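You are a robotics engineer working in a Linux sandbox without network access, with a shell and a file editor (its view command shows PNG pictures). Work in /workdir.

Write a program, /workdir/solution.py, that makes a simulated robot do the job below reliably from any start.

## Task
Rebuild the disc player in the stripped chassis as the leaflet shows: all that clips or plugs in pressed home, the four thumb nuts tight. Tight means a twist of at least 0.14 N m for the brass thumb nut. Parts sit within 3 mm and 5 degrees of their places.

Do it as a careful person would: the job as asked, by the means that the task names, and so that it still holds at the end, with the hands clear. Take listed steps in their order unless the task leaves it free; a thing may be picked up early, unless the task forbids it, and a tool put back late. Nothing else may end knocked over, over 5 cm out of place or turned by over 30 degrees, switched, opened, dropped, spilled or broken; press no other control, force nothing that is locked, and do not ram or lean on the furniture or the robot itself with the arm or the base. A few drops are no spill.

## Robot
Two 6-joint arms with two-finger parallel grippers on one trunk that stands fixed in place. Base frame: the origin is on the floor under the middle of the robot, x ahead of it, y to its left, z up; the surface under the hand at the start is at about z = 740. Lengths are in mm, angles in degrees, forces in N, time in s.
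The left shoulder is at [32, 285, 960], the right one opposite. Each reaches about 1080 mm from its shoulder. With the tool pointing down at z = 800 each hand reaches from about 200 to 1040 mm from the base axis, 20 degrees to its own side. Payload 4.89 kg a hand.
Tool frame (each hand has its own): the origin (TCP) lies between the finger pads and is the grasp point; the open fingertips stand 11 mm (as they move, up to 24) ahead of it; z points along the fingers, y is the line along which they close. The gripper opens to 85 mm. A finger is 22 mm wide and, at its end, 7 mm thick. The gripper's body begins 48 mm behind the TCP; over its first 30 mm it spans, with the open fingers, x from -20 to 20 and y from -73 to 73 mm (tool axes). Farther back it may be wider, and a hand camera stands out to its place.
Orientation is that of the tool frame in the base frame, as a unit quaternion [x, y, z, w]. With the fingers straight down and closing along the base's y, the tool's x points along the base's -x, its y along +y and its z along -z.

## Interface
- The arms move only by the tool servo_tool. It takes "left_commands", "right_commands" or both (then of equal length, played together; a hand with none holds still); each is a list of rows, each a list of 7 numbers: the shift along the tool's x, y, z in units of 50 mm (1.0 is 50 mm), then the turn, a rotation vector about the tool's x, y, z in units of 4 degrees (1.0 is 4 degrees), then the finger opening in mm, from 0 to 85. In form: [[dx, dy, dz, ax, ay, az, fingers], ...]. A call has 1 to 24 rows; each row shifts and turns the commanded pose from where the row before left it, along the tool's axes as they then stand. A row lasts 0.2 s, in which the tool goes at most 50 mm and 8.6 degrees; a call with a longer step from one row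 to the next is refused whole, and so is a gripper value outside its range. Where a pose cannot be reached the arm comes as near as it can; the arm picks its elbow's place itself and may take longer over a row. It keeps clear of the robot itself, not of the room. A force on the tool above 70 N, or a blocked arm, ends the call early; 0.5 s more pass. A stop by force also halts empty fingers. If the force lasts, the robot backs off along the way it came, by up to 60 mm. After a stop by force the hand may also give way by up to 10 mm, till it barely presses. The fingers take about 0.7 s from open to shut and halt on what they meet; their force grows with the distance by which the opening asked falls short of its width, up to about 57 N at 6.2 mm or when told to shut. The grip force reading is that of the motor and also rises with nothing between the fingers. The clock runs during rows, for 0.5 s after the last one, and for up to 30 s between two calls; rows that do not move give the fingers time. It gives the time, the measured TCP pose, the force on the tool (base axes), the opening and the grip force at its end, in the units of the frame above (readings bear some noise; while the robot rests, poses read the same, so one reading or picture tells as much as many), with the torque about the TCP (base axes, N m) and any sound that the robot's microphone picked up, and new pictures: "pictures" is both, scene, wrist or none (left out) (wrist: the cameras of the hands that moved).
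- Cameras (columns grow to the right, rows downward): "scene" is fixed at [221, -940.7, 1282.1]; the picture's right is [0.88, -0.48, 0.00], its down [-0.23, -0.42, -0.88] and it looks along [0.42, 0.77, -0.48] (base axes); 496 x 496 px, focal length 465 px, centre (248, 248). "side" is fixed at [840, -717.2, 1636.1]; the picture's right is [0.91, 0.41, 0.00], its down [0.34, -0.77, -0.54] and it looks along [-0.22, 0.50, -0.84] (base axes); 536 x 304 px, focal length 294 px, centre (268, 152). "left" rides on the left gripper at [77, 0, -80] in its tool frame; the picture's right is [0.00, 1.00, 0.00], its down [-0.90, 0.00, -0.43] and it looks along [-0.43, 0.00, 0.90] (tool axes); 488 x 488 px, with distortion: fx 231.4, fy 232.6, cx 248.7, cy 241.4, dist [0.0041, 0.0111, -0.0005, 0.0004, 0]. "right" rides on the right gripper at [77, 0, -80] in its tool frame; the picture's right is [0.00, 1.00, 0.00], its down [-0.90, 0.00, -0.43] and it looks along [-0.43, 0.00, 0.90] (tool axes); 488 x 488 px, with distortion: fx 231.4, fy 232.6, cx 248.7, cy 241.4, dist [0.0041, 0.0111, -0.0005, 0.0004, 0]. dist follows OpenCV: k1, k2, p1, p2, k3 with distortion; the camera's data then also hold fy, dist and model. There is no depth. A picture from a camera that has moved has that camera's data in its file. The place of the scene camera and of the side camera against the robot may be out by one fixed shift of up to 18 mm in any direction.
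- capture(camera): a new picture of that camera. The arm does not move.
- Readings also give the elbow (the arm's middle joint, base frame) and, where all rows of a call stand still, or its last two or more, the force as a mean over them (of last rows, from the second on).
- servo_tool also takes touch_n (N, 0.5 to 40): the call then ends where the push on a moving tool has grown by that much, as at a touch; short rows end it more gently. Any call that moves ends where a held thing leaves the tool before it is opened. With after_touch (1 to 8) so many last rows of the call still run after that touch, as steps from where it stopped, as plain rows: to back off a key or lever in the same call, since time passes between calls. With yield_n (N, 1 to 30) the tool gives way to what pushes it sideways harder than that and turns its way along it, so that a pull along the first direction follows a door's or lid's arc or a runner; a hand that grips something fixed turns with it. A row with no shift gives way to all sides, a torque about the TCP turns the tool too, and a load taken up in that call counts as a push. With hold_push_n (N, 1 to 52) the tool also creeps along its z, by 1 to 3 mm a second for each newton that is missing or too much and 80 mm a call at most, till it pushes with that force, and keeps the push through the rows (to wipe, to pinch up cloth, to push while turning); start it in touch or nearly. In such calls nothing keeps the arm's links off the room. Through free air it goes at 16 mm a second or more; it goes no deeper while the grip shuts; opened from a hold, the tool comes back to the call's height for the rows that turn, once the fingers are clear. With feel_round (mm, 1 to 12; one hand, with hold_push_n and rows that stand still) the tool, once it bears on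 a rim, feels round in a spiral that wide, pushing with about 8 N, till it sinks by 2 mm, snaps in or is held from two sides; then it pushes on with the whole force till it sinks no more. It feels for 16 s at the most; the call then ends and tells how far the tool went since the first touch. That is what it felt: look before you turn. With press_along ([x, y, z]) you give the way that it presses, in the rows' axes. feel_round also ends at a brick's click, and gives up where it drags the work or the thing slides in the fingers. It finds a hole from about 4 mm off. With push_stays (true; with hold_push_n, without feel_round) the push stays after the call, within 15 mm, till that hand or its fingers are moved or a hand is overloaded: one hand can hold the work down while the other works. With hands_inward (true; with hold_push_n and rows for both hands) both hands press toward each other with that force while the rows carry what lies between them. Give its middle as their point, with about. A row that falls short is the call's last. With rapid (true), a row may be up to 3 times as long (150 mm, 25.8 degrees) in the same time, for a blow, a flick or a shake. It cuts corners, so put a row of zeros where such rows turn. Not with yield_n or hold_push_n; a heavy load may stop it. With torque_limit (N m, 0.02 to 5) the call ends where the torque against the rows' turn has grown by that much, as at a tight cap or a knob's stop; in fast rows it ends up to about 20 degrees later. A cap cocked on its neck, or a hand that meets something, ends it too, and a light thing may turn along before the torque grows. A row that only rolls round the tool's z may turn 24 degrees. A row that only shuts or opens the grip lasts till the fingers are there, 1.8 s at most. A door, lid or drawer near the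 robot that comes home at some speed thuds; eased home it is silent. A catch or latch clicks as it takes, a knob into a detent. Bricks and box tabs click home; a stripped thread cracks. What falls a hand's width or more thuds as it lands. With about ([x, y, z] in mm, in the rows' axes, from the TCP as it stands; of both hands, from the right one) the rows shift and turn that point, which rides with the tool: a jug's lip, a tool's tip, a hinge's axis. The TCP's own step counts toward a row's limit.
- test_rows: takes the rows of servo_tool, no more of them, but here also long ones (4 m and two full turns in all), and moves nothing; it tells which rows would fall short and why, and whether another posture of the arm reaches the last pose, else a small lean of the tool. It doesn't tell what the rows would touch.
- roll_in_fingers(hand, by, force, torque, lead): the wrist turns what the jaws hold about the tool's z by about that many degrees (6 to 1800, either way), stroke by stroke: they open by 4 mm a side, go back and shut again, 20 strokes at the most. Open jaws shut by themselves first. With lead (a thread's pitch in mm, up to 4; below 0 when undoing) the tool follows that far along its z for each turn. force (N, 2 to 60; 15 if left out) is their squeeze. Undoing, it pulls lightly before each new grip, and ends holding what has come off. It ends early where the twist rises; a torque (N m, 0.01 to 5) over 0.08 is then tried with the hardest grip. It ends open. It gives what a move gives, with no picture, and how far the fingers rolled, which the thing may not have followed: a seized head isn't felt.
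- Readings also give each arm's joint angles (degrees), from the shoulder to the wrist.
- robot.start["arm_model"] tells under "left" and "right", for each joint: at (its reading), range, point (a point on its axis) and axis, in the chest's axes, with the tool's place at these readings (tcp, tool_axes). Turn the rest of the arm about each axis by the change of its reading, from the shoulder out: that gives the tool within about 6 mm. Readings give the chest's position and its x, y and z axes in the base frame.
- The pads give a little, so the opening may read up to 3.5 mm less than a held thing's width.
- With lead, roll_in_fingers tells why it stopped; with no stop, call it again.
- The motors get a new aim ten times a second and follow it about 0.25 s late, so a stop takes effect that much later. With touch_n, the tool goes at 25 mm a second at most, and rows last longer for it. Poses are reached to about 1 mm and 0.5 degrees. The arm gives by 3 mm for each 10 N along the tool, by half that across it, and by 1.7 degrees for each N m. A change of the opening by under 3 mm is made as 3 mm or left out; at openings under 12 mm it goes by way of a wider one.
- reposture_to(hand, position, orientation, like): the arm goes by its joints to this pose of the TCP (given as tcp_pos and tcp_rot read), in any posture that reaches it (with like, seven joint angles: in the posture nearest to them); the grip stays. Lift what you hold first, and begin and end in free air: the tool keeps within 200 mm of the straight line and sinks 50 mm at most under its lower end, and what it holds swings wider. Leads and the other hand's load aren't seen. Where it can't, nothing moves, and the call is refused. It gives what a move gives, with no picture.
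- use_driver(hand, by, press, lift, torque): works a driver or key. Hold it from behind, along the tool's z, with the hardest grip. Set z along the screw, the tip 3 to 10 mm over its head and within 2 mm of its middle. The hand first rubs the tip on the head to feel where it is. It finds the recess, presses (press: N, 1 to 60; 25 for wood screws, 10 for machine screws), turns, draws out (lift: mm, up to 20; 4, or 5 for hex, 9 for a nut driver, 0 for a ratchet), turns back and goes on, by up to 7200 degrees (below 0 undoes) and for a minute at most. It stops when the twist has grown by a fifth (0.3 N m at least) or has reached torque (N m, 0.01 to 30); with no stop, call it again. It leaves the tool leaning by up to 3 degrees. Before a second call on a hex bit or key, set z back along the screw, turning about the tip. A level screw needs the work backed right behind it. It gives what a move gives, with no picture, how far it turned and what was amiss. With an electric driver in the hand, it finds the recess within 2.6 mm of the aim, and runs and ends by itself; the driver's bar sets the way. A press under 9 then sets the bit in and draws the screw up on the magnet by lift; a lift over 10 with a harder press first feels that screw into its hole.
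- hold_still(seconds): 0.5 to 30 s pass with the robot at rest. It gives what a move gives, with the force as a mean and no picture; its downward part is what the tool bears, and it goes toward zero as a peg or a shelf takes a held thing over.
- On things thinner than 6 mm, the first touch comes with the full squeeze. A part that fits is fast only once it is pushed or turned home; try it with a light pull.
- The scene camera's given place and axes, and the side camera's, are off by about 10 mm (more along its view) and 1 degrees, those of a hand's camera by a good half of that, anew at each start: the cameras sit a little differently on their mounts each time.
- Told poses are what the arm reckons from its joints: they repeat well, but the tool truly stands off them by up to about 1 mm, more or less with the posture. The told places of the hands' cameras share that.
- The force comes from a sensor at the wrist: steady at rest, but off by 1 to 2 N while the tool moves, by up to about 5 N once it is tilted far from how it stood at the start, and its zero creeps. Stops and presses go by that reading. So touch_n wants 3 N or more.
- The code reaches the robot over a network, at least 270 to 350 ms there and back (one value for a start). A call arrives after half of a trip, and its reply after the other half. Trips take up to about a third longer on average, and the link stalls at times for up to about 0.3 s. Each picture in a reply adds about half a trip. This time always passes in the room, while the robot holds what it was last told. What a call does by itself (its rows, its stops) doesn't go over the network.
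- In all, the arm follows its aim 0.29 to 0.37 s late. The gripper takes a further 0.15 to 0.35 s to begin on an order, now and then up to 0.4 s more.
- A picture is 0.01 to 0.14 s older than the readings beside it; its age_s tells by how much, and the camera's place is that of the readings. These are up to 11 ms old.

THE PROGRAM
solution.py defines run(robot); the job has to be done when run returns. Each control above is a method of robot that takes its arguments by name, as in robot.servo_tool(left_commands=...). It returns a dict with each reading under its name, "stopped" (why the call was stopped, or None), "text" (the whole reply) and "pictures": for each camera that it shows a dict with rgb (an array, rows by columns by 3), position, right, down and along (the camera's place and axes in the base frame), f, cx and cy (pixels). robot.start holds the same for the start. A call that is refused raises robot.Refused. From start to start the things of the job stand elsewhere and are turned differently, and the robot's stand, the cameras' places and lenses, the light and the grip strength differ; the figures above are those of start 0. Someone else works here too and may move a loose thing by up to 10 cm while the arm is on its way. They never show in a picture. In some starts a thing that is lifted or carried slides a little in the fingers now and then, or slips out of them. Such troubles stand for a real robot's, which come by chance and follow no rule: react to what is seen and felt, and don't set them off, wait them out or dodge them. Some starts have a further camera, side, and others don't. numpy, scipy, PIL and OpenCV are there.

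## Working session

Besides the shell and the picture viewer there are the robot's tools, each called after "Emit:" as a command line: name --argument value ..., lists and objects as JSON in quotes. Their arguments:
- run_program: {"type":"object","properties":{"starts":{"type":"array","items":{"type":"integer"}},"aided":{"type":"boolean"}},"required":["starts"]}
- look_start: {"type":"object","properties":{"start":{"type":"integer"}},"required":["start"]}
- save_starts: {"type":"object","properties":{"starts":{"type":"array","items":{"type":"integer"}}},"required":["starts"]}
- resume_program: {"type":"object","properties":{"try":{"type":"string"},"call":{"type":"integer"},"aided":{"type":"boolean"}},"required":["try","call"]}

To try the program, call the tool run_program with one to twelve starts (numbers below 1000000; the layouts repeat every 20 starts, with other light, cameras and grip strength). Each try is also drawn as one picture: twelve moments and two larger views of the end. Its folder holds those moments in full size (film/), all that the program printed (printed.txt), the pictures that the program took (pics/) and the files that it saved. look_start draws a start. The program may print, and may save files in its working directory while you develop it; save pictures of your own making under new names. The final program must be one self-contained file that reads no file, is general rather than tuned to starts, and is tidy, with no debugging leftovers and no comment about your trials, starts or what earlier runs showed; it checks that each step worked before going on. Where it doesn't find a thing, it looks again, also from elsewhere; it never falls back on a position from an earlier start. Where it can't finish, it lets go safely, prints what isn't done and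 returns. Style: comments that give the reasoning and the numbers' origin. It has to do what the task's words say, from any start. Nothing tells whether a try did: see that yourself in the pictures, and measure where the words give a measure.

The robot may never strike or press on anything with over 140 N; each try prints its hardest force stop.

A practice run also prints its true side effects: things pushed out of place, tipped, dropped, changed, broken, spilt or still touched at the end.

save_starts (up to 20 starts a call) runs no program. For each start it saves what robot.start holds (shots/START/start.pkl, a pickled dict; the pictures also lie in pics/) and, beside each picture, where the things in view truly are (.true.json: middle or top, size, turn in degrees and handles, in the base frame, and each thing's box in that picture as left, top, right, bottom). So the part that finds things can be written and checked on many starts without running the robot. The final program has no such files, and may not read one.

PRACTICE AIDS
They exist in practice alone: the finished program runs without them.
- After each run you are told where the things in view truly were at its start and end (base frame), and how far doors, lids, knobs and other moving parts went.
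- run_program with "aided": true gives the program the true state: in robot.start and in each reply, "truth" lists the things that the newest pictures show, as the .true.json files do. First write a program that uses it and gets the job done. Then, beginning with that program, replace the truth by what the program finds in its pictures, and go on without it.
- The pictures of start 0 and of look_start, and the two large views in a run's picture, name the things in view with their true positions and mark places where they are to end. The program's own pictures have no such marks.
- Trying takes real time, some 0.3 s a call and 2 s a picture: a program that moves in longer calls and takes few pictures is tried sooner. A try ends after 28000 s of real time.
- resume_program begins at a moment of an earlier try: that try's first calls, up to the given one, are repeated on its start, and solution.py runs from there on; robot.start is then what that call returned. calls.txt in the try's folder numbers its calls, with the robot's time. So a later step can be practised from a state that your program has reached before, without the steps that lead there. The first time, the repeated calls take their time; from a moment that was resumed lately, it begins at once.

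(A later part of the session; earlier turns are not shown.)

View /workdir/view/a.png

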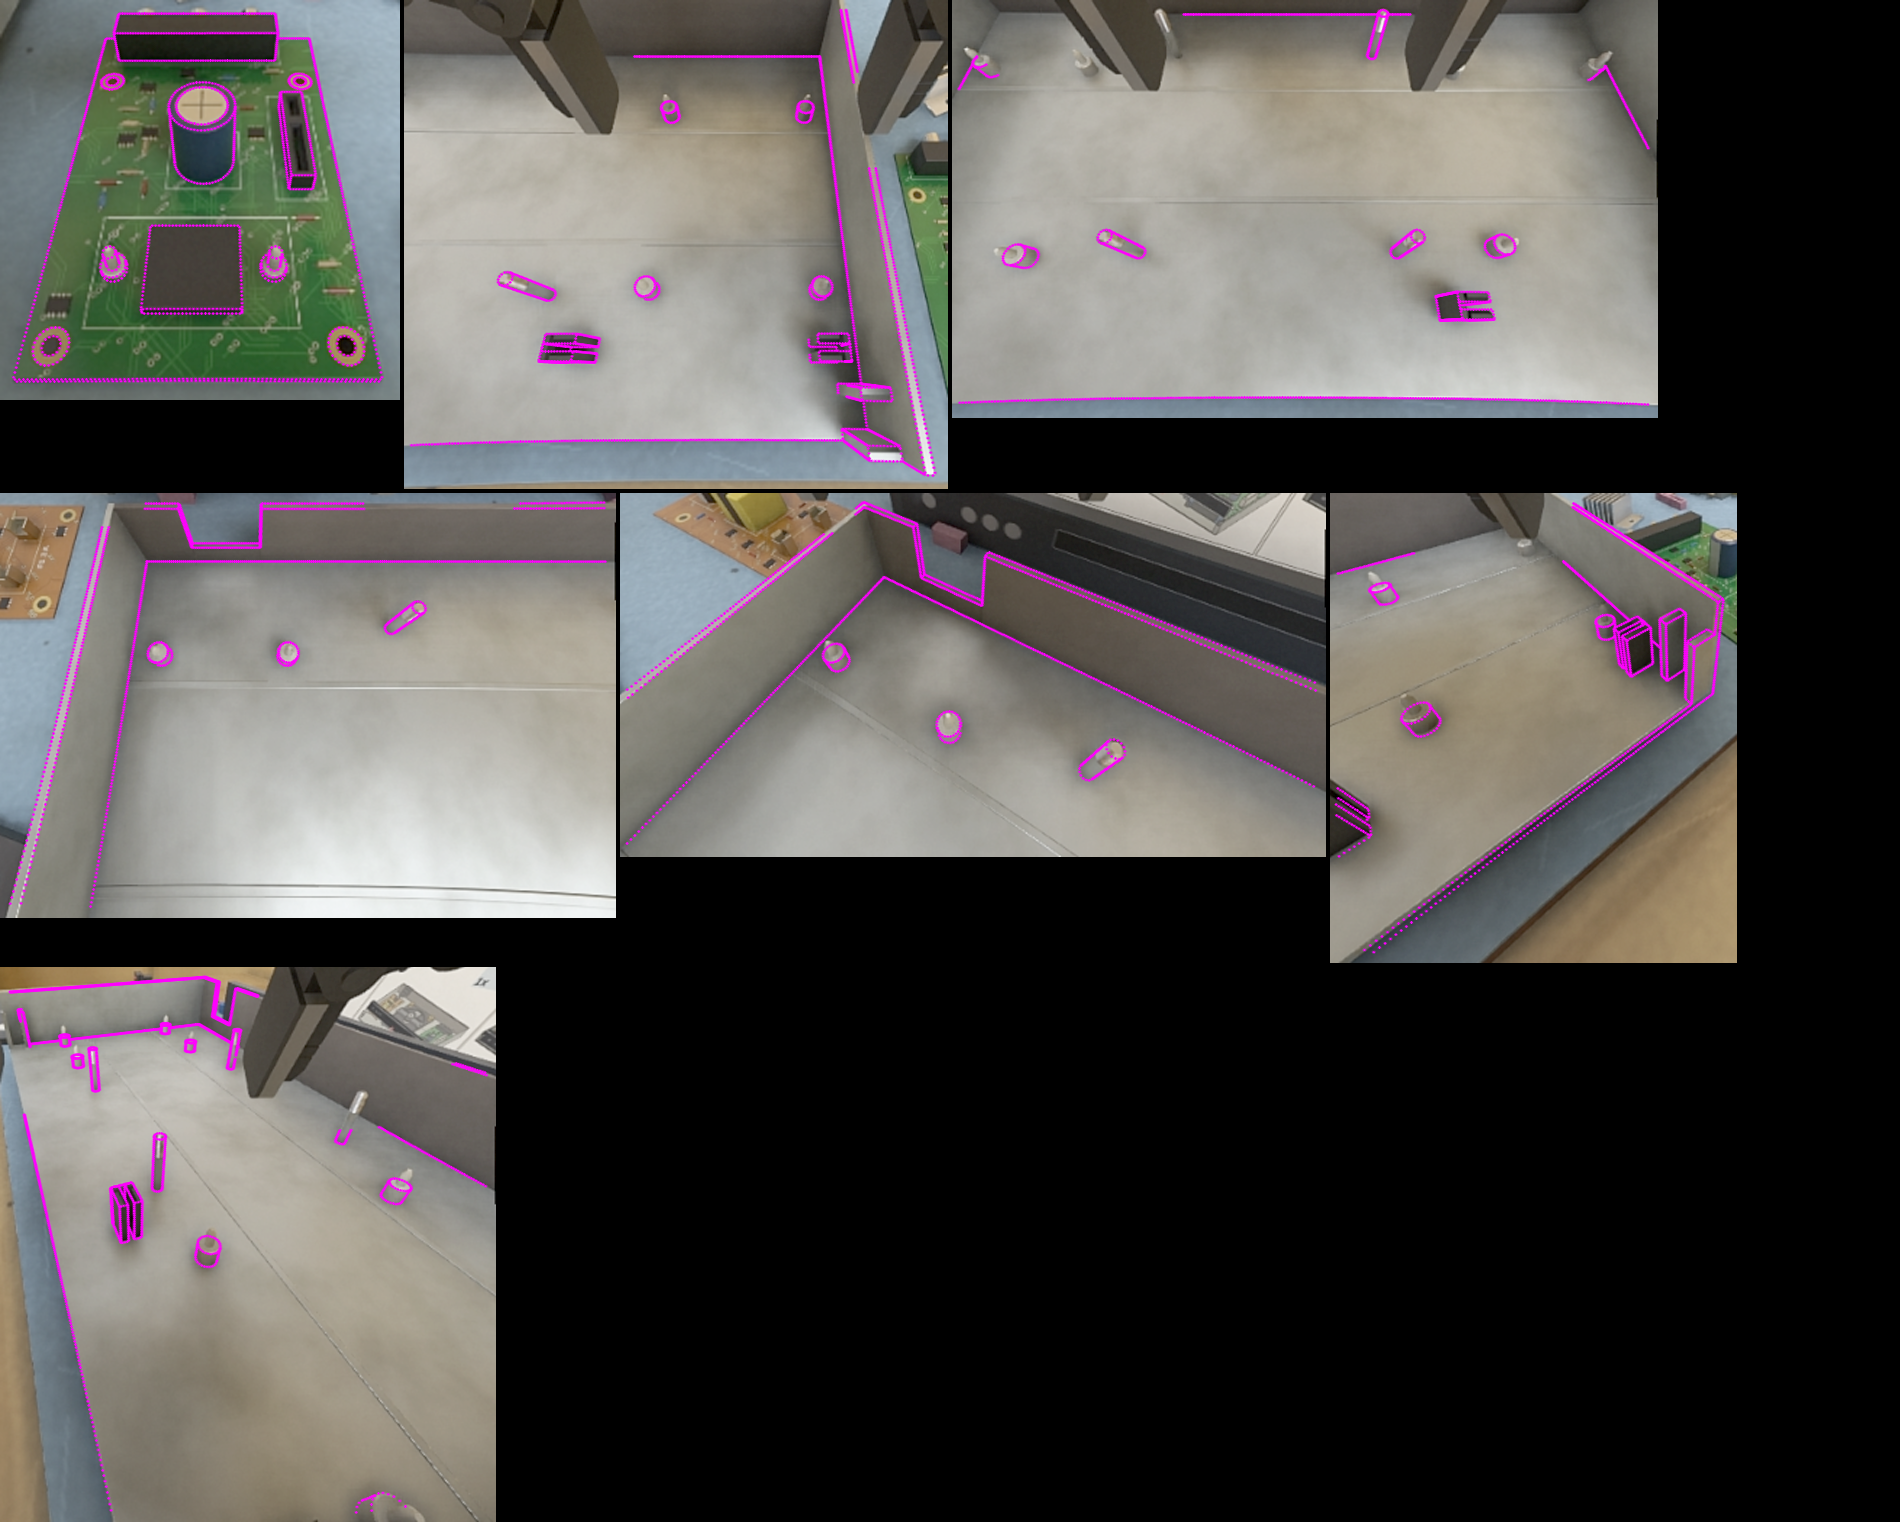

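```bash
cd /workdir && ls && ls src dev view runs
```

```text
dev
pics
runs
shots
solution.py
src
start0
t_tri.py
t_truth.py
view
dev:
__pycache__
ba.py
dims.py
lib0.py
m1.py
m2.py
ortho.py
sheet.py
t_kin.py
v3.pkl
v4l.pkl
v4r.pkl
v5.pkl

runs:
002_start0
003_start0
004_start16
005_start0

src:
a_geometry.py
c_vision.py

view:
a.png
b.png
c.png
d.png
e.png
scenes0.png
scenes1.png
```

```bash
cd /workdir && cat src/a_geometry.py && cat src/c_vision.py
```

```text
import itertools

import cv2
import numpy as np
from scipy.spatial.transform import Rotation

# ---------------------------------------------------------------------------------------------
# Poses: 4 x 4 matrices, lengths in mm, angles in degrees
# ---------------------------------------------------------------------------------------------

X, Y, Z = np.eye(3)


def pose(position=(0, 0, 0), rotation=None):
    matrix = np.eye(4)
    matrix[:3, 3] = position
    if rotation is not None:
        matrix[:3, :3] = rotation
    return matrix


def shift(x, y, z):
    return pose((x, y, z))


def turn(axis, degrees):
    return pose(rotation=cv2.Rodrigues(np.asarray(axis, float) * np.radians(degrees))[0])


def inverse(matrix):
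    return pose(-matrix[:3, :3].T @ matrix[:3, 3], matrix[:3, :3].T)


def apply(matrix, points):
    return np.asarray(points, float) @ matrix[:3, :3].T + matrix[:3, 3]


def twist(step):
    """The pose of a small step: three shifts, then a rotation vector in degrees."""
    return pose(step[:3], cv2.Rodrigues(np.radians(np.asarray(step[3:], float)))[0])


def step_of(matrix):
    """The reverse of twist()."""
    return np.r_[matrix[:3, 3], Rotation.from_matrix(matrix[:3, :3]).as_rotvec(degrees=True)]


def moved(matrix, offset):
    """The pose shifted along the base axes."""
    return pose(offset) @ matrix


def apart(a, b):
    """Distance and angle between two poses."""
    step = step_of(inverse(a) @ b)
    return np.linalg.norm(step[:3]), np.linalg.norm(step[3:])


def unit(vectors):
    return vectors / np.maximum(np.linalg.norm(vectors, axis=-1, keepdims=True), 1e-9)


def swing(start, end):
    """The least rotation that takes one direction to another."""
    axis = np.cross(start, end)
    if np.linalg.norm(axis) < 1e-9 and start @ end < 0:
        axis = np.cross(start, X if abs(start[0]) < 0.9 else Y)
        return turn(unit(axis), 180)
    return turn(unit(axis), np.degrees(np.arctan2(np.linalg.norm(axis), start @ end)))


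def wrap(degrees):
    return (degrees + 180) % 360 - 180


# ---------------------------------------------------------------------------------------------
# Solids: unions of boxes and cylinders, for seeing and for keeping clear
# ---------------------------------------------------------------------------------------------

def box(material, x, y, z):
    return [(material, -1, *np.sort([x, y, z]).T)]


def rod(material, centre, diameter, span, axis=2):
    """A cylinder along an axis; centre holds its other two coordinates."""
    low = np.insert(np.array(centre, float) - diameter / 2, axis, min(span))
    high = np.insert(np.array(centre, float) + diameter / 2, axis, max(span))
    return [(material, axis, low, high)]


def spot(material, centre, diameter, z):
    """A hole or a printed disc in a face that looks up: only its outline matters."""
    return rod(material, centre, diameter, (z - 0.5, z + 0.1 / diameter))


def mirrored(pieces, axis=1):
    flip = np.where(np.arange(3) == axis, -1, 1)
    return pieces + [(material, along, np.minimum(low * flip, high * flip),
                      np.maximum(low * flip, high * flip))
                     for material, along, low, high in pieces]


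def across(width):
    return -width / 2, width / 2


class Solid:
    def __init__(self, pieces):
        self.pieces = pieces
        self.material = np.array([piece[0] for piece in pieces])
        self.axis, self.low, self.high = (np.array([piece[k] for piece in pieces])
                                          for k in (1, 2, 3))
        self.middle, self.half = (self.low + self.high) / 2, (self.high - self.low) / 2
        self.round = (self.axis[:, None] >= 0) & (self.axis[:, None] != np.arange(3))
        self.radius = (self.half * self.round).max(1)
        self.centre = (self.low.min(0) + self.high.max(0)) / 2
        self.size = self.high.max(0) - self.low.min(0)
        self.extent = np.linalg.norm(self.size) / 2
        self.cache = {}

    def cast(self, origin, rays):
        """Where rays first meet the solid: distance (inf for a miss), piece, and face (the
        axis of its normal, or 3 for a round side)."""
        rays = np.where(np.abs(rays) < 1e-9, 1e-9, rays)
        offset = np.atleast_2d(origin)[:, None] - self.middle
        mid, width = -offset / rays[:, None], self.half / np.abs(rays[:, None])
        a = np.maximum((rays * rays) @ self.round.T, 1e-12)
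        b = (rays[:, None] * offset * self.round).sum(2)
        root = b * b - a * ((offset * offset * self.round).sum(2) - self.radius ** 2)
        chord = np.sqrt(np.maximum(root, 0))
        is_box = self.axis < 0
        enter = np.dstack([mid - width, np.where(is_box, -np.inf, (-b - chord) / a)])
        leave = np.minimum((mid + width).min(2), np.where(is_box, np.inf, (chord - b) / a))
        first = enter.max(2)
        first = np.where((first < leave) & (first > 0), first, np.inf)
        piece, each = first.argmin(1), np.arange(len(rays))
        return first[each, piece], piece, enter[each, piece].argmax(1)

    def distance(self, points):
        """Signed distance of points from the solid."""
        offset = np.abs(points[:, None] - self.middle)
        radial = np.sqrt((offset * offset * self.round).sum(2)) - self.radius
        out = np.dstack([np.where(self.round, -1e3, offset - self.half),
                         np.where(self.axis < 0, -1e3, radial)])
        return (np.linalg.norm(np.maximum(out, 0), axis=2) + np.minimum(out.max(2), 0)).min(1)

    def creases(self, spacing):
        """Points along every box edge and cylinder rim, with their tangents."""
        if spacing not in self.cache:
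            points, tangents = [], []
            for middle, half, along, radius in zip(self.middle, self.half, self.axis, self.radius):
                for k in range(3) if along < 0 else [along]:
                    w, u, v = np.roll(np.eye(3), -k, axis=0)
                    if along < 0:
                        line = spread(half[k], spacing)[:, None] * w
                        for a, b in itertools.product((-1, 1), repeat=2):
                            points.append(middle + half * (a * u + b * v) + line)
                            tangents.append(np.tile(w, (len(line), 1)))
                    else:
                        count = max(8, int(2 * np.pi * radius / spacing))
                        angle = np.linspace(0, 2 * np.pi, count, endpoint=False)[:, None]
                        for end in (-1, 1):
                            points.append(middle + end * half * w
                                          + radius * (np.cos(angle) * u + np.sin(angle) * v))
                            tangents.append(np.cos(angle) * v - np.sin(angle) * u)
            self.cache[spacing] = np.vstack(points), np.vstack(tangents)
        return self.cache[spacing]

    def outline(self, eye, spacing):
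        """The creases, and the two lines along which each cylinder's side turns from the eye."""
        points, tangents = ([each] for each in self.creases(spacing))
        for i in np.flatnonzero(self.axis >= 0):
            w = np.eye(3)[self.axis[i]]
            toward = (eye - self.middle[i]) * self.round[i]
            sine = self.radius[i] / max(np.linalg.norm(toward), 1e-9)
            line = spread(self.half[i] @ w, spacing)[:, None] * w
            for side in (-1, 1) if sine < 1 else ():
                out = unit(toward) * sine + side * np.cross(w, unit(toward)) * np.sqrt(1 - sine ** 2)
                points.append(self.middle[i] + self.radius[i] * out + line)
                tangents.append(np.tile(w, (len(line), 1)))
        return np.vstack(points), np.vstack(tangents)


def spread(half, spacing):
    """Even steps from -half to half, short of the ends; none on a line under 2 mm."""
    count = max(1, round(2 * half / spacing)) if half >= 1 else 0
    return half * (2 * (np.arange(count) + 0.5) / max(count, 1) - 1)


def first_hit(things, origin, rays):
    """Distance along each unit ray to the nearest of the things, given as (solid, pose)."""
    nearest = np.full(len(rays), np.inf)
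    for solid, place in things:
        back = inverse(place)
        start, local = apply(back, origin), rays @ back[:3, :3].T
        near = np.linalg.norm(np.cross(solid.centre - start, local), axis=1) < solid.extent
        if near.any():
            nearest[near] = np.minimum(nearest[near], solid.cast(start, local[near])[0])
    return nearest
# ---------------------------------------------------------------------------------------------
# Seeing: fitting the edges of a solid to the hand cameras' pictures
# ---------------------------------------------------------------------------------------------

class View:
    """One picture of a hand camera."""

    def __init__(self, picture, eye, opening):
        self.eye, self.opening = eye, opening
        self.focal = np.array([picture["f"], picture.get("fy", picture["f"])])
        self.centre = np.array([picture["cx"], picture["cy"]])
        self.dist = picture.get("dist", np.zeros(5))
        self.told = told_place(picture)
        self.rgb = picture["rgb"]
        self.image = cv2.GaussianBlur(self.rgb.astype(np.float32), (0, 0), 0.6)

    @property
    def camera(self):
        return self.told @ self.eye.mount

    def project(self, points):
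        """Pixels of points given in the camera's frame, by OpenCV's lens model."""
        depth = np.maximum(points[..., 2], 1e-3)
        x, y = np.clip(points[..., 0] / depth, -2, 2), np.clip(points[..., 1] / depth, -2, 2)
        k1, k2, p1, p2, k3 = self.dist
        r = x * x + y * y
        scale = 1 + r * (k1 + r * (k2 + r * k3))
        return np.stack([x * scale + 2 * p1 * x * y + p2 * (r + 2 * x * x),
                         y * scale + p1 * (r + 2 * y * y) + 2 * p2 * x * y],
                        axis=-1) * self.focal + self.centre

    def inside(self, pixels, border=6):
        return ((pixels > border) & (pixels < np.array(self.rgb.shape[1::-1]) - border)).all(-1)


def told_place(picture):
    axes = np.column_stack([picture["right"], picture["down"], picture["along"]])
    return pose(picture["position"], Rotation.from_matrix(axes).as_matrix())


def sample(image, pixels):
    """Bilinear lookup of an array of pixels whose last axis is (column, row)."""
    grid = pixels.reshape(-1, pixels.shape[-2], 2).astype(np.float32)
    found = cv2.remap(image, grid, None, cv2.INTER_LINEAR, borderMode=cv2.BORDER_REPLICATE)
    return found.reshape(pixels.shape[:-1] + image.shape[2:])


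class Edges:
    """The edges that a solid should show in a view, and the contrast found across each.

    place is the solid's pose in the camera's frame; hiders are (solid, pose) in that frame too.
    strength[i, k] tells how much of an edge lies offsets[k] pixels beside point i, and
    slope[i] how far that point's image moves across the edge for each unit of a twist()."""

    def __init__(self, view, solid, place, hiders, reach, spacing):
        eye = inverse(place)[:3, 3]
        points, tangents = solid.outline(eye, spacing)
        seen = apply(place, points)
        keep = view.inside(view.project(seen)) & (seen[:, 2] > 20)
        points, tangents, seen = points[keep], tangents[keep], seen[keep]
        self.points = points[:0]
        if not keep.any():
            return
        # Two rays pass the edge by a hair: it shows if one of them ends there, and if they
        # end on different faces, depths or materials.
        depth, ray = np.linalg.norm(points - eye, axis=1), unit(points - eye)
        aside = np.cross(ray, tangents)
        (d1, piece1, face1), (d2, piece2, face2) = (
            solid.cast(eye, unit(points + side * 0.004 * unit(aside) - eye)) for side in (-1, 1))
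        d1, d2 = np.minimum(d1, 1e4), np.minimum(d2, 1e4)
        keep = (np.abs(np.minimum(d1, d2) - depth) < 0.5) & (np.linalg.norm(aside, axis=1) > 0.25)
        keep &= ((np.abs(d1 - d2) > 0.7) | (face1 != face2)
                 | (solid.material[piece1] != solid.material[piece2]))
        if keep.any():
            keep[keep] = first_hit(hiders, np.zeros(3), unit(seen[keep])) > depth[keep] - 1.5
        self.points, seen = points[keep], seen[keep]
        if not keep.any():
            return
        self.pixels = view.project(seen)
        motion = np.stack([view.project(seen + 0.01 * axis) - self.pixels
                           for axis in place[:3, :3].T], axis=1) / 0.01
        along = unit(np.einsum("nk,nkp->np", tangents[keep], motion))
        self.normals = along[:, ::-1] * (1, -1)
        push = np.einsum("nkp,np->nk", motion, self.normals)
        self.slope = np.hstack([push, np.radians(np.cross(self.points, push))])
        # Colour profiles in half-pixel steps, on three lines side by side to tame the grain.
        steps = np.arange(-reach - 1, reach + 1.1, 0.5)
        self.offsets = steps[1:-1]
        lines = (self.pixels[:, None, None] + np.array([-1.3, 0, 1.3])[:, None, None]
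                 * along[:, None, None] + steps[:, None] * self.normals[:, None, None])
        colour = sample(view.image, lines)
        profile = colour.mean(1)
        self.contrast = np.linalg.norm(profile[:, 2:] - profile[:, :-2], axis=2)
        askew = np.linalg.norm(colour[:, 2] - colour[:, 0], axis=2)[:, 1:-1] / 2.6
        # Saturating at about 10 levels a pixel keeps a glint from outvoting a faint true edge.
        clear = np.maximum(self.contrast - askew - 1.5, 0)
        self.strength = clear / (clear + 10)

    def __len__(self):
        return len(self.points)

    def nearest(self, expected, width):
        """For each point, the offset of the likeliest edge near the expected one, and a weight."""
        c = self.contrast
        peak = (c[:, 1:-1] >= c[:, :-2]) & (c[:, 1:-1] > c[:, 2:])
        bend = np.minimum(c[:, :-2] - 2 * c[:, 1:-1] + c[:, 2:], -1e-6)
        where = self.offsets[1:-1] + 0.25 * np.clip((c[:, :-2] - c[:, 2:]) / bend, -1, 1)
        worth = peak * self.strength[:, 1:-1] / (1 + ((where - expected[:, None]) / width) ** 2) ** 2
        each, best = np.arange(len(c)), worth.argmax(1)
        return where[each, best], worth[each, best]


def best_step(sets, slopes, scale, start):
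    """The step, within about scale of start, that lays the edges on the most contrast.

    A random search that narrows on its best tries, so that no single wrong edge can trap it."""
    strength, slope = np.vstack([edges.strength for edges in sets]), np.vstack(slopes)
    random = np.random.default_rng(0)
    few = random.permutation(len(slope))[:500]
    strength, slope = strength[few], slope[few]
    ridge = strength - cv2.blur(strength, (17, 1), borderType=cv2.BORDER_REFLECT)
    mean, root = np.zeros(len(scale)), np.diag(scale)
    best = mean
    for count, soften in ((2500, 2.5), (800, 2.0), (600, 1.5), (400, 1.0)):
        table = np.pad(cv2.GaussianBlur(ridge, (13, 1), soften), ((0, 0), (1, 1)))
        tries = np.vstack([best, mean + random.normal(size=(count, len(scale))) @ root.T])
        column = np.rint(2 * tries @ slope.T).astype(int) + table.shape[1] // 2
        score = table[np.arange(len(slope)), np.clip(column, 0, table.shape[1] - 1)].mean(1)
        score -= 0.002 * (((tries - start) / scale) ** 2).sum(1)
        top = tries[np.argsort(-score)[:20]]
        best, mean = top[0], top[:8].mean(0)
        root = np.linalg.cholesky(np.cov(top.T) + np.diag((0.03 * scale) ** 2))
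    return best


def refine_step(sets, slopes, scale, start, step, width):
    """Robust least squares on the nearest edges, drawn toward start as firmly as scale says."""
    slope = np.vstack(slopes)
    for narrowing in (1.5, 1.2, 1.0, 1.0):
        found = [edges.nearest(each @ step, width * narrowing) for edges, each in zip(sets, slopes)]
        offset, weight = (np.concatenate(column) for column in zip(*found))
        normal = (slope.T * weight) @ slope + np.diag(1 / scale ** 2)
        step = np.linalg.solve(normal, (slope.T * weight) @ offset + start / scale ** 2)
    return step
```

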